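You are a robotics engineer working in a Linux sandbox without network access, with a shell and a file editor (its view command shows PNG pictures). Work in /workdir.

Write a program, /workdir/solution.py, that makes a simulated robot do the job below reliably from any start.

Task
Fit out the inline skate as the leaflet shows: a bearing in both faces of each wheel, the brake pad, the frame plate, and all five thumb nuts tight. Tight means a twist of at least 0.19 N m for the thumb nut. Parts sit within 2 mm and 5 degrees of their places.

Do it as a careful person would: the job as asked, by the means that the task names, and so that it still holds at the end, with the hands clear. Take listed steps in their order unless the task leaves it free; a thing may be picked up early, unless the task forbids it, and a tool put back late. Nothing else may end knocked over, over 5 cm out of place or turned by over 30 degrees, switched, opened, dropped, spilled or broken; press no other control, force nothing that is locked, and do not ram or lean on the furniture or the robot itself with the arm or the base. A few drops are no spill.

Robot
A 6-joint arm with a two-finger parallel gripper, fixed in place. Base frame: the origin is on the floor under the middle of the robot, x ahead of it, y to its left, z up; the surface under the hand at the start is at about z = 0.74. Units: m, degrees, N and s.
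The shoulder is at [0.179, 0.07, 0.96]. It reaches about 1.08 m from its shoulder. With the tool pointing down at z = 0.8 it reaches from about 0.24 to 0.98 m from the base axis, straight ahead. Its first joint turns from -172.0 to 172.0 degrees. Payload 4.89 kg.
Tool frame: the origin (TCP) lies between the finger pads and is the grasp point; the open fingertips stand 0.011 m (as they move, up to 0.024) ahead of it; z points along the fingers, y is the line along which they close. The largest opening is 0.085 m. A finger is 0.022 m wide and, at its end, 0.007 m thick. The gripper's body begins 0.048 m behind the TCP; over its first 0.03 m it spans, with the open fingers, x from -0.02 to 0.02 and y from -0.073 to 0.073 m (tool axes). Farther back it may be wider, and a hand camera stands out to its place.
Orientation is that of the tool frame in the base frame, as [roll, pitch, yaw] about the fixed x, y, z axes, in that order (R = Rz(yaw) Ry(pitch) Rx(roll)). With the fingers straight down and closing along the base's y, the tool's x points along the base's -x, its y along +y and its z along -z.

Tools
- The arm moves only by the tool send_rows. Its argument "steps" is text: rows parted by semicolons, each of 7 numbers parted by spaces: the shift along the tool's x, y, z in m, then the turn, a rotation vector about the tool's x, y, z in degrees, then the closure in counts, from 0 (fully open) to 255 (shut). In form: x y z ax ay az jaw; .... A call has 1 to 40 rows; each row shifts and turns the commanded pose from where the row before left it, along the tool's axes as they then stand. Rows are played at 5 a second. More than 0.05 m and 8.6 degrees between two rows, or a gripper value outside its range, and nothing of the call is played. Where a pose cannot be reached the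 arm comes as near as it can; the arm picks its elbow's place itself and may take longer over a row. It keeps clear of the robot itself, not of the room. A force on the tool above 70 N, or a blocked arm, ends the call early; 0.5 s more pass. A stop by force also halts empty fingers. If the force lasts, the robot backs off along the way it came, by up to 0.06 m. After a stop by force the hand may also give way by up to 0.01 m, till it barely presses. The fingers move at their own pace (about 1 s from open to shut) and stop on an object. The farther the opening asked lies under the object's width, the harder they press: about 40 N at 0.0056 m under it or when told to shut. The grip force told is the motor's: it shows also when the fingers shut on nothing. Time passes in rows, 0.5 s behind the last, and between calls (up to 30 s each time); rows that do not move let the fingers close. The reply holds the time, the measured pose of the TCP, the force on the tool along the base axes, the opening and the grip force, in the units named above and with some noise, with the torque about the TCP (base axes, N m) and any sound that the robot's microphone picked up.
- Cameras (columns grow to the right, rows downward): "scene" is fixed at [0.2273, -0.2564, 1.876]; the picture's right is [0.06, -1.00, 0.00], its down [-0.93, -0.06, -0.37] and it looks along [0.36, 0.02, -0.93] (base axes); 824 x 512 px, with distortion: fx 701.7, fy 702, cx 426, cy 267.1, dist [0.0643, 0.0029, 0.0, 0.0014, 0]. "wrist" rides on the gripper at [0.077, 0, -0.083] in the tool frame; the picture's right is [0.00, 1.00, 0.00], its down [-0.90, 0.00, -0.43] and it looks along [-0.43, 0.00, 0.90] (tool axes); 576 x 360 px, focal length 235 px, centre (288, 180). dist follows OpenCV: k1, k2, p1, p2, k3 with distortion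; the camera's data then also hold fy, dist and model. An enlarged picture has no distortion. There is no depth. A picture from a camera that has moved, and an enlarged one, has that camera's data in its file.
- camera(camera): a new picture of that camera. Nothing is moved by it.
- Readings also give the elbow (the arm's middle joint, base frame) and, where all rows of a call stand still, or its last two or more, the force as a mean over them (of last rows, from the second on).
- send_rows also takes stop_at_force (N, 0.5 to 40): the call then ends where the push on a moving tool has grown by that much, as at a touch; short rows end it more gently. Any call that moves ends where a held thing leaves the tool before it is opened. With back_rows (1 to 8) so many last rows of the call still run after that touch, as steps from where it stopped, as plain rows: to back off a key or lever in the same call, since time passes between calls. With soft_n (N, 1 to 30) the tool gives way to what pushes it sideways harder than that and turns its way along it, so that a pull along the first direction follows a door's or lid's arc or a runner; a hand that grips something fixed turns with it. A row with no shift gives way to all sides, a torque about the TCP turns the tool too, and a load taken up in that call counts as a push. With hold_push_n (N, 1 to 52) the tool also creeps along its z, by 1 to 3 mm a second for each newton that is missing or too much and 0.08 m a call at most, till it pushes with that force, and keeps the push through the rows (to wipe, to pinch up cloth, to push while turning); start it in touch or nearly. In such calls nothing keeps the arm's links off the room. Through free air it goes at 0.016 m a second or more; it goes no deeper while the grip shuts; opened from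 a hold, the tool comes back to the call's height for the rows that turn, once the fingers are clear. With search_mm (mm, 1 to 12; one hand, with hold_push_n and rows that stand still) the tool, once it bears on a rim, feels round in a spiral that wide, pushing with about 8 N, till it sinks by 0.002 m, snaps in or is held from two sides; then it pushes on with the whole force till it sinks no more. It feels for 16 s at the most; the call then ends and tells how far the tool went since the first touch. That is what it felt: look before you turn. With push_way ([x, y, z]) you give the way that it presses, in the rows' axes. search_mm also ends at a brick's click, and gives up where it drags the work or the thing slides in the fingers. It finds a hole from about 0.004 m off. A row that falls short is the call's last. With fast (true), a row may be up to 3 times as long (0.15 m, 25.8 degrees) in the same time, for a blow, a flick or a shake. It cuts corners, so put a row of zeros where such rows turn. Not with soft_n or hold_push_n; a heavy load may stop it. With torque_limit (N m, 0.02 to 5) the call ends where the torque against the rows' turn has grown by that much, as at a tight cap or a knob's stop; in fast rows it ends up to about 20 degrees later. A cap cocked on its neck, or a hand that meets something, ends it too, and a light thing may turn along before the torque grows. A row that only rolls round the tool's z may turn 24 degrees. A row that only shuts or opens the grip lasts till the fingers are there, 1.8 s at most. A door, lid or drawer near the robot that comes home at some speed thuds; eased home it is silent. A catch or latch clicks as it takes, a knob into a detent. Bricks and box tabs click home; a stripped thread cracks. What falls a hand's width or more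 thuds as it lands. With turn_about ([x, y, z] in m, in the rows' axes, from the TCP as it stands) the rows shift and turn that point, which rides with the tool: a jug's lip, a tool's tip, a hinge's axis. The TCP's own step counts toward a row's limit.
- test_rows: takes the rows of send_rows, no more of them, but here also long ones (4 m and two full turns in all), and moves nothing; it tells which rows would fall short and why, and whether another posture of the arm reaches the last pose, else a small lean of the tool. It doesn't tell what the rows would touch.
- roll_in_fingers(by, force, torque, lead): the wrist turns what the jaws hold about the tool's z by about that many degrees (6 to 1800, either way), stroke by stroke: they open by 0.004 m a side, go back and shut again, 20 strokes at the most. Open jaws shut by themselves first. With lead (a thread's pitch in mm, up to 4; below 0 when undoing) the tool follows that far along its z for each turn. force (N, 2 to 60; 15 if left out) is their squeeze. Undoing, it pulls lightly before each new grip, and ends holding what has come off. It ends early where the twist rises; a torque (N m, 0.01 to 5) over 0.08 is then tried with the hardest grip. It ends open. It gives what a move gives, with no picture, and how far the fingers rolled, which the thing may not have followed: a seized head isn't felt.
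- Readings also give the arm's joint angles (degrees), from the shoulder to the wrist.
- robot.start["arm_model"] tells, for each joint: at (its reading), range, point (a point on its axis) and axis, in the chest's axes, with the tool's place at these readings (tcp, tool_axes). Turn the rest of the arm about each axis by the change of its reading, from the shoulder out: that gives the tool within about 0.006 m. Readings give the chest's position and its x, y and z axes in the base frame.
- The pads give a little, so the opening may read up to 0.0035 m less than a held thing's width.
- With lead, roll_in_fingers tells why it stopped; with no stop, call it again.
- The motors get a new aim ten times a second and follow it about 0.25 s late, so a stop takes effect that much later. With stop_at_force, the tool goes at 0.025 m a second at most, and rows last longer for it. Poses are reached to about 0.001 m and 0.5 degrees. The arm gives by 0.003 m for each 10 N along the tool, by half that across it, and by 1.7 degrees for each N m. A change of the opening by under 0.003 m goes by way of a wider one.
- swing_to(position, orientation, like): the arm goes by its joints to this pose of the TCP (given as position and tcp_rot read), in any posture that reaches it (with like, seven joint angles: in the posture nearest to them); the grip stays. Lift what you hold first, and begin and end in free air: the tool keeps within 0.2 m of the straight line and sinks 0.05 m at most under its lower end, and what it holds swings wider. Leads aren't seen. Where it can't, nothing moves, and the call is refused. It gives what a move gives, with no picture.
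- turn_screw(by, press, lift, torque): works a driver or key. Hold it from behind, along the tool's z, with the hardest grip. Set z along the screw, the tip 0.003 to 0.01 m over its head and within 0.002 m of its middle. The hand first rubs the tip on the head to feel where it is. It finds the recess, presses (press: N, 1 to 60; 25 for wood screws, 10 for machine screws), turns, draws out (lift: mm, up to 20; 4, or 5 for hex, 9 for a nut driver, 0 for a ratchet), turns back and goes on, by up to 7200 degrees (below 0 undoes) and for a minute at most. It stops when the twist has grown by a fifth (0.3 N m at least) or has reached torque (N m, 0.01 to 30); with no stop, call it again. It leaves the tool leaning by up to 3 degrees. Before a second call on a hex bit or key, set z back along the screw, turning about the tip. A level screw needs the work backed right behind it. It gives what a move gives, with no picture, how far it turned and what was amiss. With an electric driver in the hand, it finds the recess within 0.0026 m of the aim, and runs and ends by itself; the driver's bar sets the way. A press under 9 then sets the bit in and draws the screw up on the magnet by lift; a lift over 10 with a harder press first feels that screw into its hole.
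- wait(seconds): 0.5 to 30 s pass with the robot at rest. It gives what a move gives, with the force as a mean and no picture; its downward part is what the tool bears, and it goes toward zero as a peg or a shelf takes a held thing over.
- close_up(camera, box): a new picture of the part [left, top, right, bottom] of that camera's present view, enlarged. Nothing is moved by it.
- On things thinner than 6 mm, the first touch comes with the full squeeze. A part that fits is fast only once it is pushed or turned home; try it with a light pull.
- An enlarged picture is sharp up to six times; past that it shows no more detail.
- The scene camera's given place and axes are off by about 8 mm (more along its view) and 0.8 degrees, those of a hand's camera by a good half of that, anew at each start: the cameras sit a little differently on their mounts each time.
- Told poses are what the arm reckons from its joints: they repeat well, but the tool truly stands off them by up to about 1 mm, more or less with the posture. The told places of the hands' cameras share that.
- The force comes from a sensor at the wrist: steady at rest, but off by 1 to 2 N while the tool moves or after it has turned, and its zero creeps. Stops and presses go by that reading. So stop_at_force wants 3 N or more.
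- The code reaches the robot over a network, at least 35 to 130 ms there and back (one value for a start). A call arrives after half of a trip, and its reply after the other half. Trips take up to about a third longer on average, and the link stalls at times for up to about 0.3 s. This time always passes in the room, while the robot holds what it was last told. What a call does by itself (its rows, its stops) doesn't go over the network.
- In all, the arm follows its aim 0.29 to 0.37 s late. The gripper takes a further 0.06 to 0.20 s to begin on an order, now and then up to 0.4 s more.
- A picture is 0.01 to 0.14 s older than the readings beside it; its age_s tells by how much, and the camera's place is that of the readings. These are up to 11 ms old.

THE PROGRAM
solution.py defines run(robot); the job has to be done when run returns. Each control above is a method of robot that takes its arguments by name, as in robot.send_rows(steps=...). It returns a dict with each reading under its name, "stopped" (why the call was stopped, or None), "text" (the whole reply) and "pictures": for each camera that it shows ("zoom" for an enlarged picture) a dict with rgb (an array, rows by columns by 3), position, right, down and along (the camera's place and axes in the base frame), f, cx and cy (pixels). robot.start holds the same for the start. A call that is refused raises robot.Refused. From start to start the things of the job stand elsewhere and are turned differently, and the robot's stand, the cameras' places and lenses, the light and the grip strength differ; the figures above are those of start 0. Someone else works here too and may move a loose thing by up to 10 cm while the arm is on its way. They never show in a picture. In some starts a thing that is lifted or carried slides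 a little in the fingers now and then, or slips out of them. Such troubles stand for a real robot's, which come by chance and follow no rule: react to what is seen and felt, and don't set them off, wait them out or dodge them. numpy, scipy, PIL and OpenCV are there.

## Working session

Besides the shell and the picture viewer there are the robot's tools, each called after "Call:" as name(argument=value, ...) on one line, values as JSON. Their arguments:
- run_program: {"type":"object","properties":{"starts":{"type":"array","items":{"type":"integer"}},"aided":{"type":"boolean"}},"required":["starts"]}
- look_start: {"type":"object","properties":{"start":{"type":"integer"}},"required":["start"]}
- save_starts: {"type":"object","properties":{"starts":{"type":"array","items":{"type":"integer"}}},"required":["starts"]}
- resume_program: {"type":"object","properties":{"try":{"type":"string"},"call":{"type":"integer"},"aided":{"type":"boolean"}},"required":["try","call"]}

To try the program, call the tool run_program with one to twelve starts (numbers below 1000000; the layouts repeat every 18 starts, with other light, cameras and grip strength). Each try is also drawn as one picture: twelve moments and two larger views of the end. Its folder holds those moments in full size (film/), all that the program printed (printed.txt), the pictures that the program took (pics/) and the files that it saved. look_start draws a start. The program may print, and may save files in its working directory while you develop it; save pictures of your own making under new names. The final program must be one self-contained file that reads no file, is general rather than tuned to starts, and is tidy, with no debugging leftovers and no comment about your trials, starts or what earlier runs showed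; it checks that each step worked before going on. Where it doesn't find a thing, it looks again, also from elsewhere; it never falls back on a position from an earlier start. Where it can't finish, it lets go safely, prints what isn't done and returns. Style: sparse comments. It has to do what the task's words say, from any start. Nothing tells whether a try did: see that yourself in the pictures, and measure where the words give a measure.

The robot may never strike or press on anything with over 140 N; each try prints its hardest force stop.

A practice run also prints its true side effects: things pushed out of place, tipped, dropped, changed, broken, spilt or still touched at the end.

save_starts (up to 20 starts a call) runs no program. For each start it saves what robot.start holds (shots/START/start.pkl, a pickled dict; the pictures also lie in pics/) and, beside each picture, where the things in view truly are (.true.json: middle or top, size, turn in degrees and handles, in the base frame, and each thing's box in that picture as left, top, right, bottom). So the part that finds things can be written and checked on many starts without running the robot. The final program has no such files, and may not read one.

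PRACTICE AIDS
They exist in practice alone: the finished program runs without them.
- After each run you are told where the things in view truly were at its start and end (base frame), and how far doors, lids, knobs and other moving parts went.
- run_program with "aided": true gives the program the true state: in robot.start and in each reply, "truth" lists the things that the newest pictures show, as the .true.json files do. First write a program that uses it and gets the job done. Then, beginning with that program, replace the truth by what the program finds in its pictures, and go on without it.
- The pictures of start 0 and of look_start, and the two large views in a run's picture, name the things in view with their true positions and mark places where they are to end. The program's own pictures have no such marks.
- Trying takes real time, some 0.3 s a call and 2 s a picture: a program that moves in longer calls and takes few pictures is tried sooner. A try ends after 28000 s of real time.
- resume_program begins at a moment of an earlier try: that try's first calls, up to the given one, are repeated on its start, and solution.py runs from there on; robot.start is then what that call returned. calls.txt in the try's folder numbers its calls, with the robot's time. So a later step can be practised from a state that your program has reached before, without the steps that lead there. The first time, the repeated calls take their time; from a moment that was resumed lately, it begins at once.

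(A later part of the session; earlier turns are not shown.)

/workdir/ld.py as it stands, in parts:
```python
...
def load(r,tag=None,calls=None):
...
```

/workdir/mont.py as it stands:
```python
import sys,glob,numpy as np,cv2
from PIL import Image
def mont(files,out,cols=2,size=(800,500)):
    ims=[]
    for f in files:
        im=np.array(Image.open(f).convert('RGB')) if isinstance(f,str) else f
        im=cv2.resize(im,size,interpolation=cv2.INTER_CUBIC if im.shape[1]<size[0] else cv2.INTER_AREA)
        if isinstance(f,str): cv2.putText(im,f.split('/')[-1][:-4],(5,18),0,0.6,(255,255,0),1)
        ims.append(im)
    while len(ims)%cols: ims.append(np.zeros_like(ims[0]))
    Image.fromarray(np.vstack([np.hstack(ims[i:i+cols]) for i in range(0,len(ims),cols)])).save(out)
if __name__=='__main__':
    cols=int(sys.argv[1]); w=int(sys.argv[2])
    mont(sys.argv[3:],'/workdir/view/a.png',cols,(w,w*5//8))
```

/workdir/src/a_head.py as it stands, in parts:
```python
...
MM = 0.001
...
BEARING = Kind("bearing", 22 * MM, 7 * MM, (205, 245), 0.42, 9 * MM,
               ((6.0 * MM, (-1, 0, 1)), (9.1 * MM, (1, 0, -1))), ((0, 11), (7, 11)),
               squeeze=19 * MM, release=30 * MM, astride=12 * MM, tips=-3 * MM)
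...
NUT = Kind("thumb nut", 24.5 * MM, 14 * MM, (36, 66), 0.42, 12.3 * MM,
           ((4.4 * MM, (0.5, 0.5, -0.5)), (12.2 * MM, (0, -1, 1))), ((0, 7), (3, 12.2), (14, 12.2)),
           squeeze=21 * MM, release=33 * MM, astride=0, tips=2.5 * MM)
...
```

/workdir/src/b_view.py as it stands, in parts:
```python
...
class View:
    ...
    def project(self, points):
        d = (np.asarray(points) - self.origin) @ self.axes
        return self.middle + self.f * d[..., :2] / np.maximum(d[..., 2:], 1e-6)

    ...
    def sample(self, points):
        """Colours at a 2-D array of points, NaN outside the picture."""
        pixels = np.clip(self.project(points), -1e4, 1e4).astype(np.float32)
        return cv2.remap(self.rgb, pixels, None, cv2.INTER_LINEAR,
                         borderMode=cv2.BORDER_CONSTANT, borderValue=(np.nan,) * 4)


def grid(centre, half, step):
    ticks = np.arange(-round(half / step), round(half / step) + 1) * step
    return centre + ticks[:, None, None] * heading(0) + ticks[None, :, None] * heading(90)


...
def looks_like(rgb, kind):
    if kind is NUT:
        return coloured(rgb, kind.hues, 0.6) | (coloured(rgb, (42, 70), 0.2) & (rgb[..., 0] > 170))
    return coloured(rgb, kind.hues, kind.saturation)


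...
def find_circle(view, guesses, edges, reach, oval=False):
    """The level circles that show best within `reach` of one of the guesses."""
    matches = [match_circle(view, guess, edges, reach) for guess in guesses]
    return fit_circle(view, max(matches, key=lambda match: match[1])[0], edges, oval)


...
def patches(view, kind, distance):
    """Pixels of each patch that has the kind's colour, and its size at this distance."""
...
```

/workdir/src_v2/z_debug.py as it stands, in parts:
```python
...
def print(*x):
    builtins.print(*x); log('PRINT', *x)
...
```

```bash
cd /workdir && cat src/x_a.py src/x_b.py src/x_test.py src/z_debug.py build.py ed.py lg.sh sm.sh ld.py sh.py; ls; ls runs 2>/dev/null | tail -20
```

```text
SCENARIOS = {
    2: [lambda j: drops(j, NUT, [(0.05, 39), (0.06, -50), (0.08, 39), (0.07, -50), (0.1, 20), (0.06, -50)])],
    3: [lambda j: drops(j, BEARING, [(0.05, 39), (0.06, -50), (0.08, 0), (0.07, -50)]),
        lambda j: drops(j, PAD, [(0.06, 39), (0.06, -50), (0.08, 39), (0.1, -50)])],
    4: [lambda j: drops(j, WHEEL, [(0.06, 39), (0.07, -50), (0.11, 0, [-0.1, -0.02, 0]), (0.05, 0, [-0.05, -0.055, 0])]),
        lambda j: drops(j, BEARING, [(0.1, 0, [-0.09, 0.0, 0]), (0.1, 0, [0.03, 0.02, 0]), (0.1, 0, [0.03, -0.02, 0])])],
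}

_withdraw = Job.withdraw
def withdraw(self):
    if len(self.room.solids) > 30:
        log("===== second pass")
        for seat in OVER_PLATE:
            arm, room = self.arm, self.room
            pose = Frame(room.skate.to_base(STUDS[seat.stud] + (seat.top - NUT.height + 3.5 * MM + fingertip_length(0)) * UP), down(room.facing))
            arm.grip(0.037); self.travel(pose.shifted(0.03 * UP)); arm.settle_at(pose.shifted(0.016 * UP)); arm.feel(pose)
            arm.look(); before = truth_near("nut", pose.origin); t = arm.tighten(); arm.look()
            log("NOTE again", t, before, truth_near("nut", pose.origin)); arm.back_off(0.03)
    _withdraw(self)
Job.withdraw = withdraw
def run(robot):
    robot.start = dict(robot.start, pictures=robot.camera(camera="wrist")["pictures"]); a = Arm(robot); a.set_opening(0.037)
    global trace
    trace = lambda arm, *x: "heard" in arm.reply["text"] and log(extra(arm.reply))
    def nut():
        robot.camera(camera="wrist"); return truth_near("nut", a.pose.origin)[1]
    def series(tag, n, deg, look=False):
        out = []
        for _ in range(n):
            m = a.spin(deg); out.append((round(wrap(a.pose.yaw + 180)), m, nut()) if look else m)
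        log(tag, out, "" if look else np.mean(out))
    log(nut(), truth_near("nut", a.pose.origin))
    r = robot.roll_in_fingers(by=1800, force=10, lead=NUT_LEAD); a.adopt(r); log(extra(r), nut())
    a.set_opening(a.opening)
    a.spin(wrist_roll(a.pose) - 70)
    series("free", 8, 3)
    a.grip(0); log(a.reply["gripper_force"])
    series("seat", 45, 2, True)
    a.grip(0.037); series("free", 4, 3)

LAYOUTS = [[[0.85, 0.17], [0.58, 0.17], [0.67, 0.07], [0.7, 0.16], [0.49, -0.47], [0.78, -0.58], [0.51, -0.37], [0.84, -0.68]], [[0.52, 0.14], [0.6, 0.23], [0.68, 0.22], [0.78, 0.27], [0.83, -0.5], [0.67, -0.42], [0.72, -0.58], [0.85, -0.57]], [[0.5, 0.32], [0.61, 0.35], [0.7, 0.33], [0.88, 0.31], [0.74, -0.52], [0.64, -0.33], [0.51, -0.18], [0.59, -0.45]], [[0.57, 0.31], [0.43, 0.03], [0.65, 0.22], [0.82, 0.23], [0.46, -0.23], [0.6, -0.41], [0.67, -0.61], [0.48, -0.33]], [[0.59, 0.26], [0.87, 0.37], [0.71, 0.26], [0.74, 0.39], [0.6, -0.19], [0.74, -0.34], [0.8, -0.51], [0.65, -0.43]], [[0.6, 0.2], [0.57, -0.12], [0.87, 0.24], [0.72, 0.16], [0.85, -0.59], [0.7, -0.51], [0.92, -0.49], [0.63, -0.62]], [[0.72, 0.11], [0.78, -0.02], [0.56, -0.01], [0.9, -0.12], [0.31, -0.67], [0.32, -0.47], [0.28, -0.3], [0.09, -0.6]], [[0.58, 0.22], [0.76, 0.21], [0.71, 0.12], [0.85, 0.23], [0.75, -0.61], [0.61, -0.47], [0.49, -0.35], [0.53, -0.63]], [[0.6, 0.25], [0.49, 0.34], [0.8, 0.31], [0.71, 0.25], [0.77, -0.59], [0.7, -0.42], [0.51, -0.43], [0.52, -0.47]], [[0.56, 0.3], [0.65, 0.39], [0.79, 0.32], [0.89, 0.36], [0.58, -0.18], [0.69, -0.39], [0.76, -0.57], [0.65, -0.56]], [[0.66, 0.39], [0.71, 0.29], [0.61, 0.29], [0.87, 0.36], [0.79, -0.51], [0.76, -0.34], [0.61, -0.19], [0.65, -0.47]], [[0.54, -0.28], [0.84, 0.04], [0.96, 0.03], [1.01, -0.08], [0.54, -0.75], [0.42, -0.52], [0.56, -0.62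], [0.44, -0.34]], [[0.58, 0.19], [0.56, -0.19], [0.9, 0.11], [0.74, 0.07], [0.64, -0.65], [0.74, -0.54], [0.54, -0.67], [0.56, -0.37]], [[0.59, 0.24], [0.51, -0.01], [0.58, 0.34], [0.73, 0.22], [0.66, -0.6], [0.68, -0.42], [0.49, -0.58], [0.87, -0.25]], [[0.56, 0.28], [0.72, 0.3], [0.56, -0.08], [0.86, 0.31], [0.62, -0.48], [0.73, -0.38], [0.78, -0.58], [0.57, -0.61]], [[0.69, 0.06], [0.53, -0.16], [0.87, 0.1], [0.67, 0.18], [0.53, -0.5], [0.68, -0.59], [0.85, -0.6], [0.62, -0.5]], [[0.63, 0.22], [0.76, 0.23], [0.85, 0.29], [0.98, 0.22], [0.69, -0.62], [0.72, -0.45], [0.6, -0.26], [0.94, -0.47]], [[0.62, -0.08], [0.86, 0.14], [0.96, -0.0], [1.11, -0.18], [0.47, -0.67], [0.52, -0.55], [0.38, -0.35], [0.51, -0.43]]]
def layout_of(robot):
    seen = np.array([t["centre"][:2] for t in robot.start["truth"] if "ball" not in t["name"]])
    return int(np.argmin([np.median(flat_distance(seen[:, None], np.array(l)).min(1)) for l in LAYOUTS]))

def true_state(job, kind):
    return [(np.array(t["centre"]) / MM, t.get("tilt"), t["foot_top_z"]) for t in STATE.get("truth", []) if kind.name in t["name"] and flat_distance(t["centre"], job.arm.pose.origin) < 0.2]

def get_upright(job, kind):
    for _ in range(8):
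        try:
            job.pick(kind)
            tool = job.held.tool_for(Frame(np.zeros(3), np.eye(3)))
            if tool.tilt > 177:
                job.travel(Frame(job.room.skate.to_base([0, -0.09, 0.08]), down(job.room.facing)))
                if job.check_hold():
                    log("NOTE upright in hand", truth_near(kind.name, job.arm.pose.origin))
                    return
            job.set_down()
            log("NOTE put down", truth_near(kind.name, job.arm.pose.origin))
        except Slipped:
            log("SLIPPED"); job.arm.back_off(0.03); job.look_for_stray(kind)
    raise Trouble("not upright")

def drop(job, kind, height, lean, spot=None):
    log("===== drop", kind.name, height, lean, STATE["calls"])
    room = job.room
    spot = job.bare_spots(room.skate.to_base([0.1, -0.1, 0.0]), 0.07)[0] if spot is None else room.skate.to_base(spot)
    job.travel(Frame(at_height(spot, room.table + height + 0.02), down(room.facing + 90, lean)))
    job.let_go(kind.width + 0.016, 0.03)
    job.look_for_stray(kind)
    log("NOTE dropped", true_state(job, kind))

def drops(job, kind, plan):
    for args in plan:
        get_upright(job, kind)
        drop(job, kind, *args)
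    get_upright(job, kind)
    job.set_down()

full_run = run
def run(robot):
    scenario = SCENARIOS.get(layout_of(robot))
    log("layout", layout_of(robot))
    if scenario is None:
        return full_run(robot)
    job = Job(robot)
    job.learn_bench()
    for step in scenario:
        try:
            step(job)
        except Trouble as trouble:
            print("Stopped:", trouble)
            job.withdraw()
    job.withdraw()


import pickle, builtins, sys, traceback, time
T0 = time.time()
np.set_printoptions(precision=2, suppress=True, linewidth=220)
_log = open('log.txt', 'w')
SHOTS = []
STATE = {}
def log(*x):
    builtins.print(*[round(v, 3) if isinstance(v, float) else v for v in x], file=_log); _log.flush()
def print(*x):
    builtins.print(*x); log('PRINT', *x)
def extra(reply):
    skip = ('time_s','position','tcp_rot','wrist_force','moment','opening','gripper_force','joint angles','elbow','chest position','chest axes',"joints allow a turn about the tool's z of", 'mean force', 'truth')
    return [l.replace("the commanded pose now lies on the row's line, as far along as the tool got", '').replace('the force on the tool changed by as much as was asked', 'force')[:170] for l in reply['text'].split('\n') if l.split(':')[0] not in skip and l.strip()]
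def caller():
    return '/'.join(f.name for f in traceback.extract_stack()[::-1] if f.filename == caller.__code__.co_filename and f.name not in ('trace', 'caller', 'play', 'look', '_look', 'run', 'move', 'feel', 'arrive', '_run'))[:46]
def trace(arm, rows, limits):
    r = arm.reply
    log('      ', STATE['calls'], r['time_s'], 'w%d' % (time.time() - T0), caller(), len(rows), limits or '', np.array(r['position']) * 1000, 'yaw %.0f' % wrap(arm.pose.yaw + 180), 'lag %.1f' % (arm.misses(arm.aim) * 1000), 'F', r['wrist_force'], 'op', r['opening'], r['gripper_force'], extra(r) or '')
_plain_look = Arm.look
def _look(self, target=None, zoom=1.0):
    v = _plain_look(self, target, zoom)
    SHOTS.append(dict(tag=caller(), call=STATE['calls'], p=self.pose.origin, R=self.pose.axes, target=target, mount=self.mount, opening=self.opening, told=v.told.origin))
    return v
Arm.look = _look
def truth_near(name, place):
    T = [t for t in STATE.get('truth', []) if name in t['name'] and 'board' not in t['name']]
    if not T: return ''
    t = min(T, key=lambda t: flat_distance(t['centre'], place))
    return t['centre'], t['yaw'], t.get('tilt'), t['foot_top_z']
class Counting:
    def __init__(s, robot): s.r = robot; s.start = robot.start; s.Refused = robot.Refused; STATE['calls'] = 0
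    def __getattr__(s, name):
        def call(**k):
            reply = getattr(s.r, name)(**k); STATE['calls'] += 1
            if 'truth' in reply: STATE['truth'] = reply['truth']
            return reply
        return call
_run = run
def run(robot):
    try: _run(Counting(robot))
    except Exception: log(traceback.format_exc()); raise
    finally: pickle.dump(SHOTS, open('shots.pkl', 'wb'))
import sys,re
# build.py debug|final [main file...]
mode=sys.argv[1]; mains=sys.argv[2:] or ['d_room','e_job']
parts=[open(f'/workdir/src/{n}.py').read().strip('\n') for n in ['a_head','b_view','c_arm',*mains]]
text='\n\n\n'.join(parts)+'\n'
if mode=='debug': text=re.sub(r'#D ','',text)+open('/workdir/src/z_debug.py').read()
else: text=re.sub(r'(?m)^ *#D .*\n','',text)
open('/workdir/solution.py','w').write(text); compile(text,'solution.py','exec'); print(len(text.split('\n')),'lines')
def sub(f,old,new):
    f='/workdir/src/'+f+'.py'; s=open(f).read(); assert s.count(old)==1,(f,s.count(old),old); open(f,'w').write(s.replace(old,new))
def between(f,start,end,new):
    f='/workdir/src/'+f+'.py'; s=open(f).read(); i=s.index(start); j=len(s) if end is None else s.index(end,i); open(f,'w').write(s[:i]+new+s[j:])
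#!/bin/bash
# lg.sh RUN [from-regex] : condensed log
sed -E 's/np\.float64\(([-0-9.e]*[0-9])\)/\1/g; s/([0-9]\.[0-9]{3})[0-9]+/\1/g; s/array\(//g; s/\]\)/]/g; s/  +/ /g' runs/$1/log.txt
#!/bin/bash
# sm.sh RUN : notable events
./lg.sh $1 | awk '
/^=====/ {cur=$0; shown=0; next}
function show(s){ if(!shown){print cur; shown=1}; print substr(s,1,210) }
/SLIPPED|strays|None|set down|PRINT|Traceback|Error|left the tool|passed its limit|blocked|turn over|drag|NOTE|TWIST|solid/ {show($0); next}
/^(table|mount|skate|loose|bare|leaflet)/ {if ($1!="loose" && $1!="leaflet") print substr($0,1,150); next}
/ best / { for(i=1;i<=NF;i++) if($i=="clear" && $(i+1)<8) show($0); next}
/on stud / { for(i=1;i<=NF;i++) if($i=="depth" && ($(i+1)<2.8 || $(i-1)!=0 || $(i-2)!=0)) show($0); next}
/plate on studs/ {show($0); next}
/feel top/ { r=$NF; if((r>1.0 && r<6.5) || r<-0.8 || r>9) show($0); next}
'
import pickle,sys,glob,json,os,re,numpy as np,warnings
from PIL import Image
def log(*a): print(*a)
def truth_near(*a): return ""
for f in ("a_head","b_view","c_arm","d_room","e_job"):
    if os.path.exists(f'/workdir/src/{f}.py'): exec(open(f'/workdir/src/{f}.py').read().replace('#D ','' if os.environ.get('D') else '#D '))
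from mont import mont
np.set_printoptions(precision=2,suppress=True,linewidth=200)
def load_old(r,tag=None,mount=np.zeros(6)):
    out=[]
    for s in pickle.load(open(f'/workdir/runs/{r}/shots.pkl','rb')):
        if tag is None or s[0] in tag.split(','):
            v=View(s[1],mount); v.tag,v.p,v.R,v.target=s[0],s[2],s[3],s[4]; out.append(v)
    return out
def pic(f,mount=np.zeros(6)):
    d=json.load(open(f[:-4]+'.json')); d['rgb']=np.array(Image.open(f).convert('RGB')); return View(d,mount)
def load(r,tag=None,calls=None):
    out=[]; S=pickle.load(open(f'/workdir/runs/{r}/shots.pkl','rb'))
    files=sorted([f for f in glob.glob(f'/workdir/runs/{r}/pics/*.png') if 'scene' not in f],key=lambda f:int(re.search(r'(\d+)_\w+.png',f).group(1)))
    k=0
    for s in S:
        while k<len(files) and not np.allclose(json.load(open(files[k][:-4]+'.json'))['position'],s['told'],atol=1e-5): k+=1
        if k>=len(files): break
        if (tag is None or re.search(tag,s['tag'])) and (calls is None or calls[0]<=s['call']<=calls[1]):
            v=pic(files[k],s['mount']); v.__dict__.update({q:s[q] for q in s if q!='told'}); v.file=files[k]; out.append(v)
        k+=1
    return out
def show(views,cols=3,w=620,out='view/a.png'):
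    ims=[]
    for v in views:
        im=v.rgb.astype(np.uint8).copy(); cv2.putText(im,f'{v.call} {v.tag[:30]}',(5,20),0,.6,(255,255,0),2); ims.append(im)
    mont(ims,out,cols,(w,w*5//8))
# sh.py COLS WIDTH RUN TAGREGEX [first last]
from ld import *
a=sys.argv
V=[v for r in a[3].split(',') for v in load(r,a[4],(int(a[5]),int(a[6])) if len(a)>5 else None)]
print(len(V)); show(V,int(a[1]),int(a[2]))
S14.pkl
body.py
build.py
cal016.pkl
cal14.npy
ed.py
ld.py
lg.sh
lib0.py
mont.py
pics
runs
sh.py
shots
sm.sh
solution.py
src
src_old
src_v2
start0
t1.py
t10.py
t11.py
t12.py
t13.py
t14.py
t15.py
t16.py
t17.py
t18.py
t19.py
t2.py
t20.py
t21.py
t22.py
t23.py
t24.py
t25.py
t26.py
t3.py
t4.py
t5.py
t6.py
t7.py
t8.py
t9.py
view
vis0.py
016_start8
017_start14
018_start14
019_start18
019_start19
019_start25
019_start35
020_start20
020_start21
020_start22
020_start53
021_start53
022_start53
023_start53
024_start53
025_start20
025_start21
025_start22
025_start53
026_start20
```

```bash
cd /workdir && ./sm.sh 025_start20 | head -70; python3 sh.py 3 520 025_start20 'inspect|measure/locate' 0 2000
```

```text
bare 2562
table 0.644
mount 45 8 [ 1.86 1.37 -0.02] [-0.07 -0.05 -0.62] 0.214 -0.094
mount 45 8 [1.8 1.37 0.04] [-0.07 -0.03 -0.64] 0.226 -0.033
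skate [ 600.39 -107.52 740.64] -89.967 0.284
bare 2525

NOTE upright in hand ([0.511, -0.109, 0.802], -38.0, 0, [0.795, 0.809]
===== drop thumb nut 0.05 39 52
strays thumb nut []
strays thumb nut [[ 295.29, -109.82, 14. ]]
NOTE dropped [([ 592., -452., 747.], 0, [0.74, 0.754]]
NOTE upright in hand ([0.51, -0.108, 0.803], 120.0, 0, [0.796, 0.81]
===== drop thumb nut 0.06 -50 79
strays thumb nut [[427.46, -72.31, 14. ]]
NOTE dropped [([ 529., -536., 747.], 0, [0.74, 0.754], ([ 592., -452., 747.], 0, [0.74, 0.754]]
NOTE upright in hand ([0.51, -0.108, 0.802], -151.0, 1, [0.795, 0.809]
===== drop thumb nut 0.08 39 96
strays thumb nut [[372.55, -70.47, 14. ]]
NOTE dropped [([ 531., -481., 747.], 0, [0.74, 0.754], ([ 592., -452., 747.], 0, [0.74, 0.754]]
NOTE upright in hand ([0.511, -0.107, 0.801], -54.0, 1, [0.794, 0.809]
===== drop thumb nut 0.07 -50 112
strays thumb nut [[391.37, -52. , 14. ]]
NOTE dropped [([ 550., -501., 747.], 180, [0.74, 0.754], ([ 592., -452., 747.], 0, [0.74, 0.754]]
 measure thumb nut None
 solid thumb nut 3 [ 550.14 -499.41 749.39] tilt 26 way 29 margin -1.45 misfit 0.99 ([0.55, -0.501, 0.747], -153.0, 180, [0.74, 0.754]
 set down [ 550.39 -497.52 740.64] lean -27 [0.87 0.35 3.57]
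NOTE put down ([0.554, -0.496, 0.747], -153.0, 180, [0.74, 0.754]
 measure thumb nut None
 solid thumb nut 3 [ 553.96 -494.49 749.53] tilt 26 way 29 margin -1.45 misfit 0.91 ([0.554, -0.496, 0.747], -153.0, 180, [0.74, 0.754]
 set down [ 550.39 -497.52 740.64] lean -27 [0.14 0.06 3.18]
NOTE put down ([0.557, -0.495, 0.747], -152.0, 180, [0.74, 0.754]
 measure thumb nut None
 solid thumb nut 3 [ 557.11 -493.64 749.39] tilt 25 way 30 margin -1.46 misfit 0.90 ([0.557, -0.495, 0.747], -152.0, 180, [0.74, 0.754]
 set down [ 550.39 -497.52 740.64] lean -24 [ 0.25 -0.12 3.77]
NOTE put down ([0.552, -0.497, 0.747], -152.0, 180, [0.74, 0.754]
 measure thumb nut None
 solid thumb nut 3 [ 552.53 -495.68 749.32] tilt 25 way 31 margin -1.45 misfit 0.97 ([0.552, -0.497, 0.747], -152.0, 180, [0.74, 0.754]
 set down [ 550.39 -497.52 740.64] lean -24 [ 0.18 -0.15 3.77]
NOTE put down ([0.552, -0.495, 0.747], -154.0, 180, [0.74, 0.754]
 measure thumb nut None
 solid thumb nut 3 [ 552.23 -493.17 749.19] tilt 26 way 30 margin -1.50 misfit 1.02 ([0.552, -0.495, 0.747], -154.0, 180, [0.74, 0.754]
 set down [ 550.39 -497.52 740.64] lean -27 [ 0.11 -0.33 3.26]
NOTE put down ([0.553, -0.497, 0.747], -154.0, 180, [0.74, 0.754]
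 measure thumb nut None
 solid thumb nut 3 [ 553.61 -496.2 749.38] tilt 26 way 30 margin -1.48 misfit 1.02 ([0.553, -0.497, 0.747], -154.0, 180, [0.74, 0.754]
 set down [ 550.39 -497.52 740.64] lean -27 [-0.15 0.68 3.57]
NOTE put down ([0.553, -0.496, 0.747], -155.0, 180, [0.74, 0.754]
 measure thumb nut None
 solid thumb nut 3 [ 553.32 -494.25 749.36] tilt 26 way 30 margin -1.46 misfit 1.03 ([0.553, -0.496, 0.747], -155.0, 180, [0.74, 0.754]
 set down [ 550.39 -497.52 740.64] lean -27 [ 0.04 -0.2 3.87]
NOTE put down 
 measure thumb nut None
 solid thumb nut 3 [ 553.87 -495.07 749.46] tilt 26 way 36 margin -1.43 misfit 1.09 
NOTE not caught 0.87 0.021
 measure thumb nut None
strays thumb nut [[339.85, -68.52, 14. ]]
 measure thumb nut None
 solid thumb nut 3 [ 533.43 -447.11 749.25] tilt 154 way -148 margin -1.45 misfit 0.94 ([0.533, -0.448, 0.747], -156.0, 180, [0.74, 0.754]
 set down [ 530.39 -457.52 740.64] lean -51 [ 0.24 -0.37 0.92]
NOTE put down ([0.592, -0.452, 0.747], -48.0, 0, [0.74, 0.754]
PRINT Stopped: not upright
41
```

```bash
cd /workdir && cat > t27.py <<'E'
from ld import *
V=load('025_start20','inspect')
print(len(V),[v.call for v in V])
ims=[]
for v in V[:6]+V[-3:]:
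    m=looks_like(ndimage.gaussian_filter(v.rgb,(1,1,0)),NUT)
    im=v.rgb.astype(np.uint8).copy(); 
    c=v.project(v.target).astype(int); 
    im2=im.copy(); im2[m]=(im2[m]*0.5+np.array([128,0,128])).astype(np.uint8)
    ps=patches(v,NUT,np.linalg.norm(v.target-v.origin))
    p=min(ps,key=lambda p:np.linalg.norm(p.mean(0)-c)); c=p.mean(0).astype(int)
    x,y=max(c[0]-70,0),max(c[1]-70,0)
    ims.append(np.hstack([im[y:y+140,x:x+140],im2[y:y+140,x:x+140]]))
mont(ims,'view/a.png',3,(560,280))
E
python3 t27.py
```

```text
27 [122, 124, 126, 141, 143, 145, 160, 162, 164, 179, 181, 183, 198, 200, 202, 217, 219, 221, 236, 238, 240, 255, 257, 259, 273, 275, 277]
```

View /workdir/view/a.png

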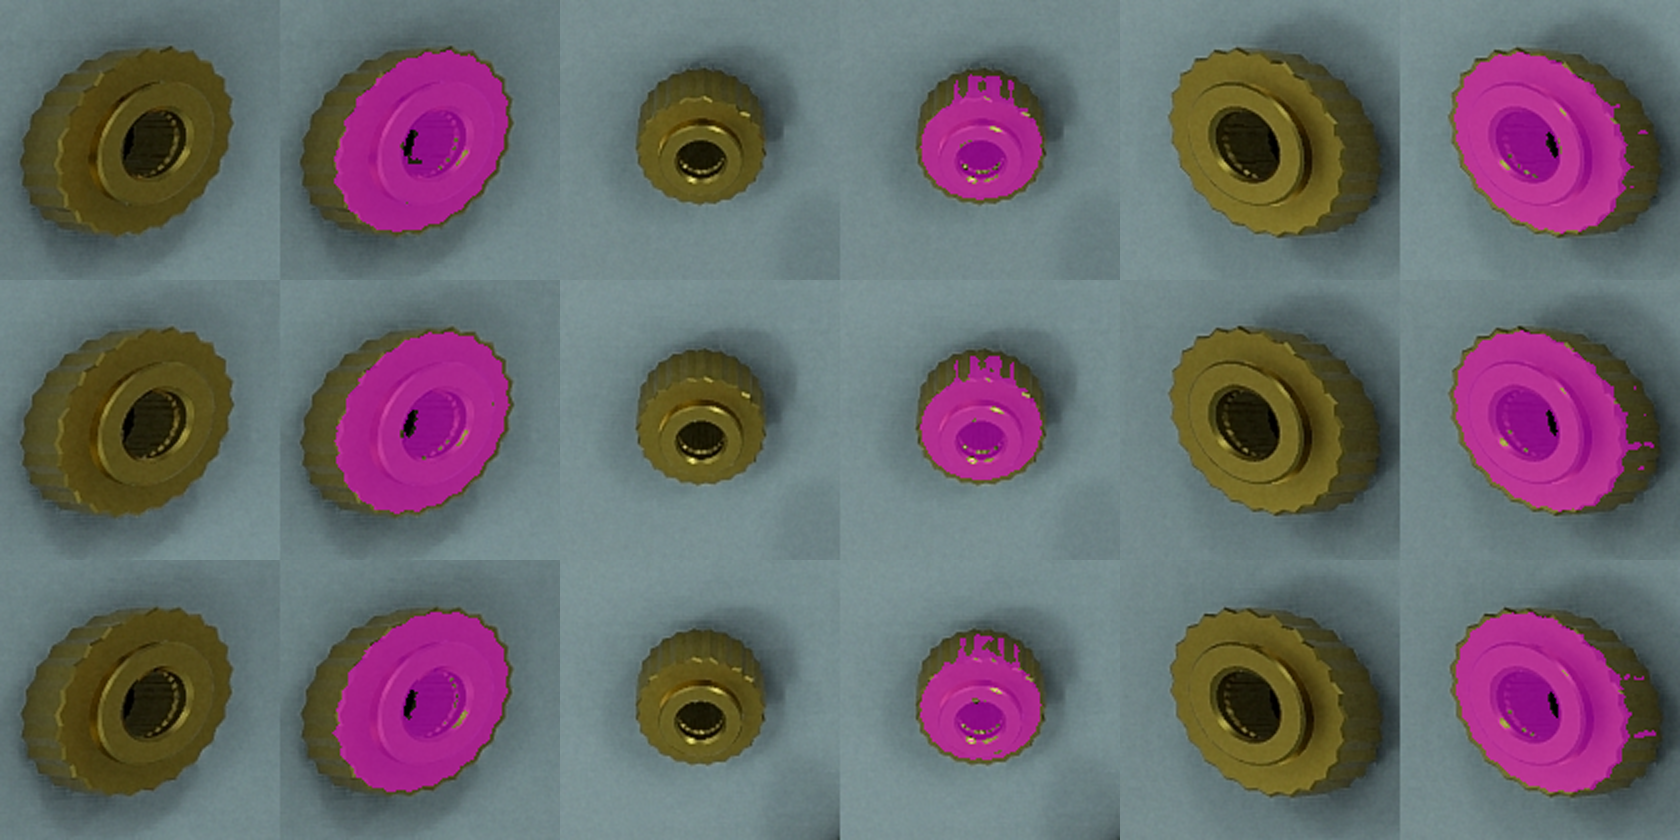

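```bash
cd /workdir && for r in 018_start14 019_start18 019_start19 019_start25 019_start35 020_start20 020_start21 020_start22 020_start53 025_start53 025_start21; do echo $r; ./lg.sh $r | grep "in hand bearing" | sed -E 's/.*in hand bearing//' | python3 -c "
import sys,re
rows=[l.strip() for l in sys.stdin]
out=[]
for l in rows:
    n=re.findall(r'-?\d+\.?\d*',l)
    out.append('None' if len(n)<8 else '%s/%s/%s'%(n[5],n[6],n[7]))
print('  ',' '.join(out))"; done
```

```text
018_start14
   -1.65/0.009/0.086 -1.34/0.006/0.09 -1.27/0.012/0.074 -1.51/0.013/0.07 -1.18/0.001/0.093 -1.59/0.011/0.106 -1.01/0.014/0.083 -1.35/0.006/0.101
019_start18
   -0.39/0.013/0.137 -0.19/0.007/0.106 -0.69/0.008/0.135 -0.4/0.015/0.133 -0.94/0.009/0.124 -0.36/0.018/0.134 -0.09/0.007/0.128 -0.01/0.016/0.141
019_start19
   2.39/-0.001/0.16 -0.89/0.001/0.117 -0.21/0.008/0.099 -0.83/0.003/0.096 -0.44/0.018/0.079 -1.33/0.006/0.116 -1.15/0.005/0.127 -0.65/0.009/0.109 -0.64/0.015/0.084
019_start25
   -0.51/0.002/0.103 -0.44/-0.007/0.093 -0.79/0.008/0.091 -0.16/0.004/0.092 -0.83/0.001/0.09 -0.37/0.014/0.091 -0.43/0.001/0.111 -0.68/0.007/0.095
019_start35
   0.14/0.014/0.098 0.46/0.016/0.104 0.08/0.014/0.079 0.03/0.006/0.107
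020_start20
   -0.38/0.007/0.078 -0.33/-0.003/0.08 -1./0.0/0.091 -0.98/0.0/0.098 -0.13/0.01/0.08 -0.36/0.01/0.069 -1.27/-0.009/0.102 -0.44/0.003/0.082
020_start21
   -0.25/0.01/0.084 -0.66/0.019/0.092 -0.09/0.005/0.098 -0.16/0.005/0.116 -0.7/0.017/0.099 -0.37/-0.001/0.116 -0.95/0.004/0.094 -0.26/0.018/0.084
020_start22
   -0.92/0.002/0.094 -0.54/0.003/0.093 -1.12/-0.003/0.079 -0.77/0.002/0.083 -0.91/-0.006/0.097 -0.76/-0.002/0.098 -1.2/-0.016/0.084 -0.71/-0.009/0.093
020_start53
   -0.75/0.005/0.119 -0.8/-0.0/0.118 -1.12/-0.003/0.125 -0.91/-0.01/0.126 -0.59/-0.001/0.116 -0.11/0.004/0.146 -0.67/-0.007/0.123 -1.12/-0.015/0.128
025_start53
   -0.5/0.007/0.093 -0.63/0.009/0.089 -1.07/0.011/0.098 -1.12/-0.002/0.101 -0.28/0.004/0.078 -0.46/0.004/0.124 -0.81/-0.004/0.106 -0.4/0.005/0.129
025_start21
   4.04/0.089/0.435 -0.77/0.08/0.434 -0.04/0.087/0.445 None -0.29/0.088/0.396 None None
```

```bash
cd /workdir && ./lg.sh 025_start21 | grep -B1 -A1 "in hand" | cut -c1-200 | head -60; python3 sh.py 4 450 025_start21,025_start53 'check_hold' 0 200
```

```text
 51 93.2 w149 travel/get_upright/drops/<lambda> 20 [ 460.7 -158.5 819.9] yaw 0 lag 1.5 F [0.1, 0.5, 0.8] op 0.022 7.0 
 in hand bearing ([ 2.81, -0.16, -0.01], [-0.53, -0.31, 4.04], 0.089, 0.435)
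 best [0] worth 20.0 clear 33.4 stretch 0.314 roll 39
--
 67 117.7 w189 travel/get_upright/drops/<lambda> 8 [ 460.2 -157.8 820.5] yaw 0 lag 0.8 F [0.1, 0.0, -0.7] op 0.022 7.2 
 in hand bearing ([-0.75, -0.17, -0. ], [-0.12, -0.15, -0.77], 0.08, 0.434)
 best [0] worth 20.0 clear 34.7 stretch 0.314 roll 39
--
 83 142.6 w226 travel/get_upright/drops/<lambda> 8 [ 459.8 -158.4 820.9] yaw -0 lag 0.6 F [-0.5, -0.4, -0.5] op 0.022 7.3 
 in hand bearing ([-0.44, 0.06, 0. ], [-0.41, 0.06, -0.04], 0.087, 0.445)
 best [0] worth 20.0 clear 34.4 stretch 0.314 roll 39
--
 99 167.0 w260 travel/get_upright/drops/<lambda> 8 [ 460.2 -158.2 820.4] yaw 0 lag 0.7 F [-0.2, -1.7, -1.7] op 0.022 7.5 
 in hand bearing None
 best [0] worth 20.0 clear 34.6 stretch 0.313 roll 39
--
 128 209.6 w320 travel/get_upright/drops/<lambda> 8 [ 459.6 -158.2 821.3] yaw -0 lag 0.9 F [0.2, -0.6, -0.1] op 0.021 4.7 
 in hand bearing ([-0.48, -0.08, 0. ], [-0.25, -0.07, -0.29], 0.088, 0.396)
 best [0] worth 20.0 clear 34.0 stretch 0.314 roll 39
--
 144 234.2 w359 travel/get_upright/drops/<lambda> 8 [ 460.5 -158.2 820.8] yaw 0 lag 0.6 F [-1.1, -0.2, -1.3] op 0.021 4.3 
 in hand bearing None
 best [0] worth 20.0 clear 35.6 stretch 0.313 roll 39
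--
 160 259.1 w396 travel/get_upright/drops/<lambda> 8 [ 459.9 -158.2 820.6] yaw -0 lag 0.8 F [-0.2, 0.9, -0.5] op 0.021 4.8 
 in hand bearing None
 best [0] worth 20.0 clear 34.7 stretch 0.313 roll 39
--
 177 288.9 w437 travel/get_upright/drops/<lambda> 13 [ 459.7 -158.3 820.8] yaw 0 lag 0.7 F [-1.3, -0.4, -0.7] op 0.037 15.6 
 in hand brake pad ([0.64, 0.16, 0. ], [ 1.27, 0.19, -0.69], -0.001, 0.034)
NOTE upright in hand ([0.46, -0.158, 0.803], -46.0, 0, [0.791, 0.814]
===== drop brake pad 0.06 39 178
--
 193 324.5 w484 travel/get_upright/drops/<lambda> 28 [ 461.7 -157.3 821.5] yaw -0 lag 2.4 F [-1.4, 0.9, -1.7] op 0.037 12.6 
 in hand brake pad ([ 0.33, -0.04, -0. ], [ 0.86, -0.02, -0.58], -0.005, 0.037)
NOTE upright in hand ([0.462, -0.157, 0.804], 32.0, 1, [0.792, 0.815]
===== drop brake pad 0.06 -50 194
--
 209 363.8 w545 travel/get_upright/drops/<lambda> 31 [ 461. -156.7 820.7] yaw 0 lag 2.0 F [-0.9, 1.2, -1.0] op 0.037 12.4 
 in hand brake pad ([ 0.41, 0.03, -0. ], [ 1.13, 0.06, -0.79], 0.014, 0.025)
NOTE upright in hand ([0.461, -0.157, 0.803], 6.0, 179, [0.791, 0.814]
===== drop brake pad 0.08 39 210
16
```

View /workdir/view/a.png

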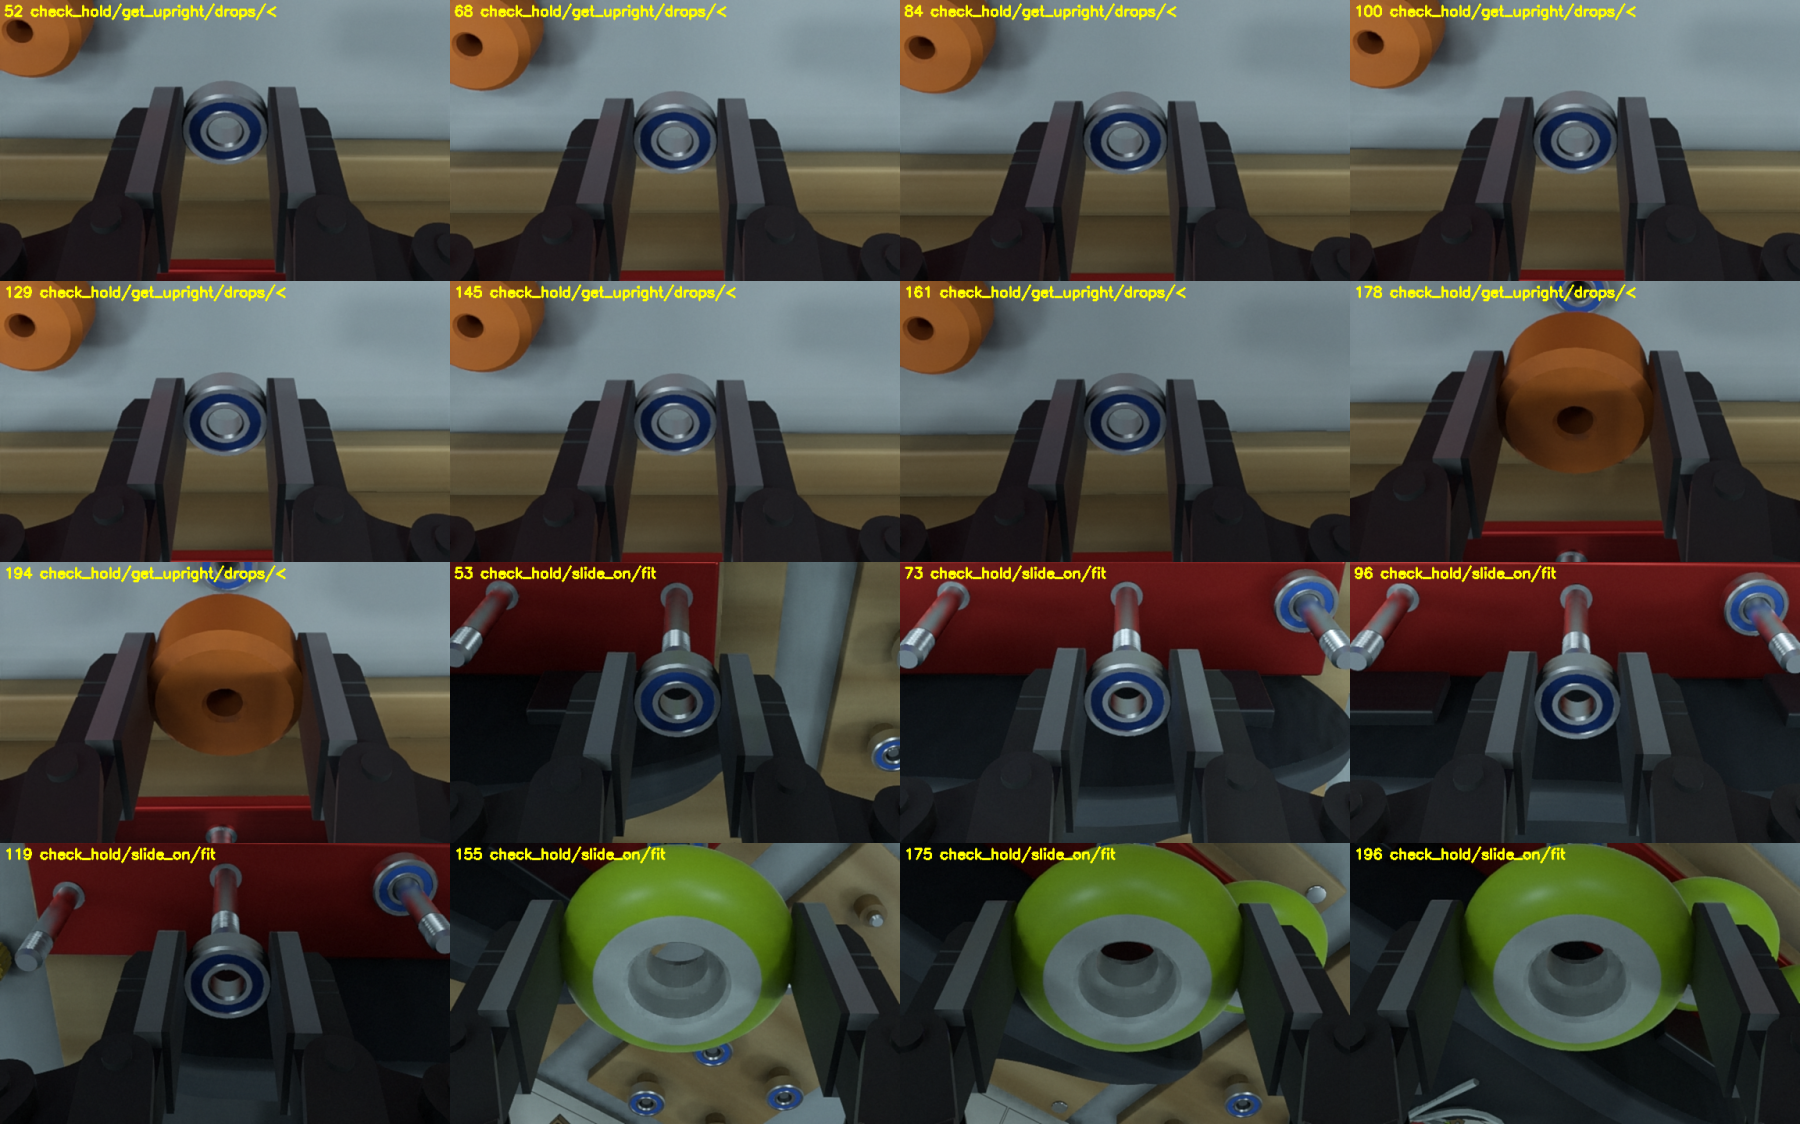

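```bash
cd /workdir && cat > t28.py <<'E'
from ld import *
runs='019_start18 019_start19 019_start25 020_start20 020_start21 020_start22 020_start53 025_start53 025_start21 025_start22'.split()
sets={r:[v for v in load(r,'check_hold|^measure/|press_home') if v.target is not None] for r in runs}
mixes={'old':((-1,0,1),(1,0,-1)),'.6':((-1,0,.6),(1,0,-.6)),'.7':((-1,0,.7),(1,0,-.7)),'.5':((-1,0,.5),(1,0,-.5)),'old/.6':((-1,0,1),(1,0,-.6))}
for r,V in sets.items():
    print(r)
    for tag in('check_hold','measure/','press_home'):
        vs=[]
        for v in V:
            if v.tag.startswith(tag):
                px=v.sample(grid(v.target,0.011,0.0005))
                if looks_like(px,BEARING).mean()>0.12: vs.append(v)
        if not vs: continue
        s='  %-11s n%2d '%(tag,len(vs))
        for name,(a,b) in mixes.items():
            E=((6*MM,a),(9.1*MM,b)); C=[find_circle(v,[v.target],E,7*MM,tag=='check_hold') for v in vs]
            ok=[c for c in C if c]
            s+='| %s %d sc %.3f~%.3f sq %.3f sp %.2f '%(name,len(C)-len(ok),np.median([c.scale for c in ok]),np.std([c.scale for c in ok]),max(abs(c.squash) for c in ok),max(c.spread for c in ok)/MM)
        print(s)
E
python3 t28.py
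```

```text
019_start18
  check_hold  n 8 | old 0 sc 1.004~0.003 sq 0.018 sp 0.14 | .6 0 sc 0.998~0.003 sq 0.026 sp 0.11 | .7 0 sc 0.998~0.003 sq 0.024 sp 0.11 | .5 0 sc 0.997~0.003 sq 0.028 sp 0.12 | old/.6 0 sc 1.004~0.003 sq 0.029 sp 0.12 
  measure/    n16 | old 0 sc 1.001~0.001 sq 0.000 sp 0.05 | .6 0 sc 1.001~0.001 sq 0.000 sp 0.07 | .7 0 sc 1.001~0.001 sq 0.000 sp 0.06 | .5 0 sc 1.001~0.002 sq 0.000 sp 0.08 | old/.6 0 sc 1.000~0.002 sq 0.000 sp 0.06 
  press_home  n 4 | old 0 sc 1.000~0.001 sq 0.000 sp 0.04 | .6 0 sc 1.001~0.001 sq 0.000 sp 0.07 | .7 0 sc 1.001~0.001 sq 0.000 sp 0.06 | .5 0 sc 1.002~0.001 sq 0.000 sp 0.08 | old/.6 0 sc 1.002~0.001 sq 0.000 sp 0.05 
019_start19
  check_hold  n 9 | old 0 sc 1.006~0.010 sq 0.018 sp 0.15 | .6 0 sc 1.001~0.010 sq 0.021 sp 0.13 | .7 0 sc 1.001~0.010 sq 0.021 sp 0.13 | .5 0 sc 1.000~0.010 sq 0.024 sp 0.13 | old/.6 0 sc 1.007~0.010 sq 0.021 sp 0.13 
  measure/    n18 | old 0 sc 1.003~0.017 sq 0.000 sp 0.04 | .6 0 sc 1.003~0.017 sq 0.000 sp 0.06 | .7 0 sc 1.003~0.017 sq 0.000 sp 0.06 | .5 0 sc 1.004~0.018 sq 0.000 sp 0.07 | old/.6 0 sc 1.003~0.018 sq 0.000 sp 0.05 
  press_home  n 4 | old 0 sc 1.001~0.001 sq 0.000 sp 0.03 | .6 0 sc 1.002~0.001 sq 0.000 sp 0.06 | .7 0 sc 1.002~0.001 sq 0.000 sp 0.05 | .5 0 sc 1.003~0.001 sq 0.000 sp 0.07 | old/.6 0 sc 1.002~0.001 sq 0.000 sp 0.04 
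019_start25
  check_hold  n 8 | old 0 sc 1.005~0.002 sq 0.014 sp 0.11 | .6 0 sc 0.999~0.002 sq 0.020 sp 0.10 | .7 0 sc 0.999~0.002 sq 0.019 sp 0.10 | .5 0 sc 0.998~0.002 sq 0.020 sp 0.11 | old/.6 0 sc 1.006~0.002 sq 0.019 sp 0.10 
  measure/    n16 | old 0 sc 1.002~0.001 sq 0.000 sp 0.05 | .6 0 sc 1.001~0.002 sq 0.000 sp 0.07 | .7 0 sc 1.001~0.002 sq 0.000 sp 0.06 | .5 0 sc 1.001~0.002 sq 0.000 sp 0.07 | old/.6 0 sc 1.001~0.002 sq 0.000 sp 0.06 
  press_home  n 4 | old 0 sc 0.999~0.001 sq 0.000 sp 0.04 | .6 0 sc 1.001~0.002 sq 0.000 sp 0.07 | .7 0 sc 1.001~0.002 sq 0.000 sp 0.06 | .5 0 sc 1.002~0.002 sq 0.000 sp 0.08 | old/.6 0 sc 1.001~0.001 sq 0.000 sp 0.05 
020_start20
  check_hold  n 8 | old 0 sc 1.004~0.004 sq 0.010 sp 0.10 | .6 0 sc 0.995~0.002 sq 0.024 sp 0.11 | .7 0 sc 0.996~0.002 sq 0.023 sp 0.10 | .5 0 sc 0.994~0.003 sq 0.028 sp 0.11 | old/.6 0 sc 1.001~0.004 sq 0.021 sp 0.10 
  measure/    n16 | old 0 sc 1.002~0.001 sq 0.000 sp 0.04 | .6 0 sc 1.001~0.001 sq 0.000 sp 0.06 | .7 0 sc 1.001~0.001 sq 0.000 sp 0.05 | .5 0 sc 1.001~0.001 sq 0.000 sp 0.07 | old/.6 0 sc 1.001~0.002 sq 0.000 sp 0.05 
  press_home  n 4 | old 0 sc 1.002~0.001 sq 0.000 sp 0.03 | .6 0 sc 1.004~0.001 sq 0.000 sp 0.06 | .7 0 sc 1.003~0.001 sq 0.000 sp 0.05 | .5 0 sc 1.004~0.001 sq 0.000 sp 0.07 | old/.6 0 sc 1.004~0.001 sq 0.000 sp 0.05 
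020_start21
  check_hold  n 8 | old 0 sc 1.003~0.003 sq 0.019 sp 0.12 | .6 0 sc 0.998~0.003 sq 0.026 sp 0.09 | .7 0 sc 0.999~0.003 sq 0.025 sp 0.09 | .5 0 sc 0.998~0.003 sq 0.027 sp 0.10 | old/.6 0 sc 1.005~0.003 sq 0.024 sp 0.10 
  measure/    n16 | old 0 sc 1.002~0.001 sq 0.000 sp 0.05 | .6 0 sc 1.002~0.001 sq 0.000 sp 0.06 | .7 0 sc 1.002~0.001 sq 0.000 sp 0.06 | .5 0 sc 1.002~0.002 sq 0.000 sp 0.06 | old/.6 0 sc 1.001~0.001 sq 0.000 sp 0.06 
  press_home  n 4 | old 0 sc 1.002~0.001 sq 0.000 sp 0.03 | .6 0 sc 1.003~0.001 sq 0.000 sp 0.06 | .7 0 sc 1.003~0.001 sq 0.000 sp 0.05 | .5 0 sc 1.004~0.001 sq 0.000 sp 0.06 | old/.6 0 sc 1.004~0.000 sq 0.000 sp 0.04 
020_start22
  check_hold  n 8 | old 0 sc 1.009~0.002 sq 0.016 sp 0.10 | .6 0 sc 0.999~0.002 sq 0.016 sp 0.12 | .7 0 sc 1.000~0.002 sq 0.015 sp 0.10 | .5 0 sc 0.999~0.002 sq 0.018 sp 0.12 | old/.6 0 sc 1.009~0.002 sq 0.011 sp 0.11 
  measure/    n16 | old 0 sc 1.003~0.001 sq 0.000 sp 0.04 | .6 0 sc 1.003~0.002 sq 0.000 sp 0.06 | .7 0 sc 1.003~0.001 sq 0.000 sp 0.05 | .5 0 sc 1.003~0.002 sq 0.000 sp 0.07 | old/.6 0 sc 1.003~0.002 sq 0.000 sp 0.05 
  press_home  n 4 | old 0 sc 1.003~0.000 sq 0.000 sp 0.02 | .6 0 sc 1.005~0.000 sq 0.000 sp 0.06 | .7 0 sc 1.005~0.000 sq 0.000 sp 0.05 | .5 0 sc 1.006~0.000 sq 0.000 sp 0.07 | old/.6 0 sc 1.005~0.001 sq 0.000 sp 0.04 
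020_start53
  check_hold  n 8 | old 0 sc 1.008~0.003 sq 0.015 sp 0.15 | .6 0 sc 0.999~0.002 sq 0.014 sp 0.12 | .7 0 sc 1.000~0.002 sq 0.012 sp 0.12 | .5 0 sc 0.998~0.002 sq 0.019 sp 0.13 | old/.6 0 sc 1.008~0.002 sq 0.014 sp 0.14 
  measure/    n16 | old 0 sc 1.002~0.001 sq 0.000 sp 0.04 | .6 0 sc 1.002~0.001 sq 0.000 sp 0.05 | .7 0 sc 1.002~0.001 sq 0.000 sp 0.05 | .5 0 sc 1.002~0.002 sq 0.000 sp 0.05 | old/.6 0 sc 1.001~0.001 sq 0.000 sp 0.05 
  press_home  n 4 | old 0 sc 1.003~0.001 sq 0.000 sp 0.03 | .6 0 sc 1.004~0.001 sq 0.000 sp 0.06 | .7 0 sc 1.004~0.001 sq 0.000 sp 0.05 | .5 0 sc 1.005~0.001 sq 0.000 sp 0.07 | old/.6 0 sc 1.004~0.001 sq 0.000 sp 0.04 
025_start53
  check_hold  n 8 | old 0 sc 1.006~0.003 sq 0.011 sp 0.13 | .6 0 sc 0.999~0.002 sq 0.023 sp 0.10 | .7 0 sc 1.000~0.002 sq 0.022 sp 0.09 | .5 0 sc 0.999~0.002 sq 0.024 sp 0.12 | old/.6 0 sc 1.006~0.003 sq 0.018 sp 0.11 
  measure/    n16 | old 0 sc 1.002~0.001 sq 0.000 sp 0.04 | .6 0 sc 1.002~0.002 sq 0.000 sp 0.06 | .7 0 sc 1.002~0.002 sq 0.000 sp 0.05 | .5 0 sc 1.003~0.002 sq 0.000 sp 0.06 | old/.6 0 sc 1.002~0.002 sq 0.000 sp 0.05 
  press_home  n 4 | old 0 sc 1.003~0.000 sq 0.000 sp 0.03 | .6 0 sc 1.005~0.001 sq 0.000 sp 0.06 | .7 0 sc 1.004~0.000 sq 0.000 sp 0.05 | .5 0 sc 1.005~0.001 sq 0.000 sp 0.07 | old/.6 0 sc 1.005~0.001 sq 0.000 sp 0.04 
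025_start21
  check_hold  n 7 | old 4 sc 1.001~0.022 sq 0.089 sp 0.43 | .6 0 sc 0.996~0.015 sq 0.020 sp 0.09 | .7 0 sc 0.996~0.015 sq 0.018 sp 0.10 | .5 0 sc 0.995~0.015 sq 0.021 sp 0.10 | old/.6 0 sc 1.004~0.015 sq 0.019 sp 0.10 
  measure/    n16 | old 0 sc 0.999~0.039 sq 0.000 sp 0.06 | .6 0 sc 0.999~0.040 sq 0.000 sp 0.07 | .7 0 sc 0.999~0.039 sq 0.000 sp 0.06 | .5 0 sc 0.999~0.040 sq 0.000 sp 0.08 | old/.6 0 sc 0.999~0.039 sq 0.000 sp 0.07 
025_start22
  check_hold  n11 | old 1 sc 1.010~0.004 sq 0.011 sp 0.13 | .6 0 sc 0.999~0.003 sq 0.021 sp 0.11 | .7 0 sc 1.000~0.003 sq 0.020 sp 0.11 | .5 0 sc 0.998~0.003 sq 0.022 sp 0.11 | old/.6 0 sc 1.010~0.003 sq 0.011 sp 0.12 
  measure/    n24 | old 0 sc 1.002~0.066 sq 0.000 sp 0.04 | .6 0 sc 1.002~0.066 sq 0.000 sp 0.08 | .7 0 sc 1.002~0.066 sq 0.000 sp 0.06 | .5 0 sc 1.002~0.066 sq 0.000 sp 0.09 | old/.6 0 sc 1.003~0.067 sq 0.000 sp 0.06 
```

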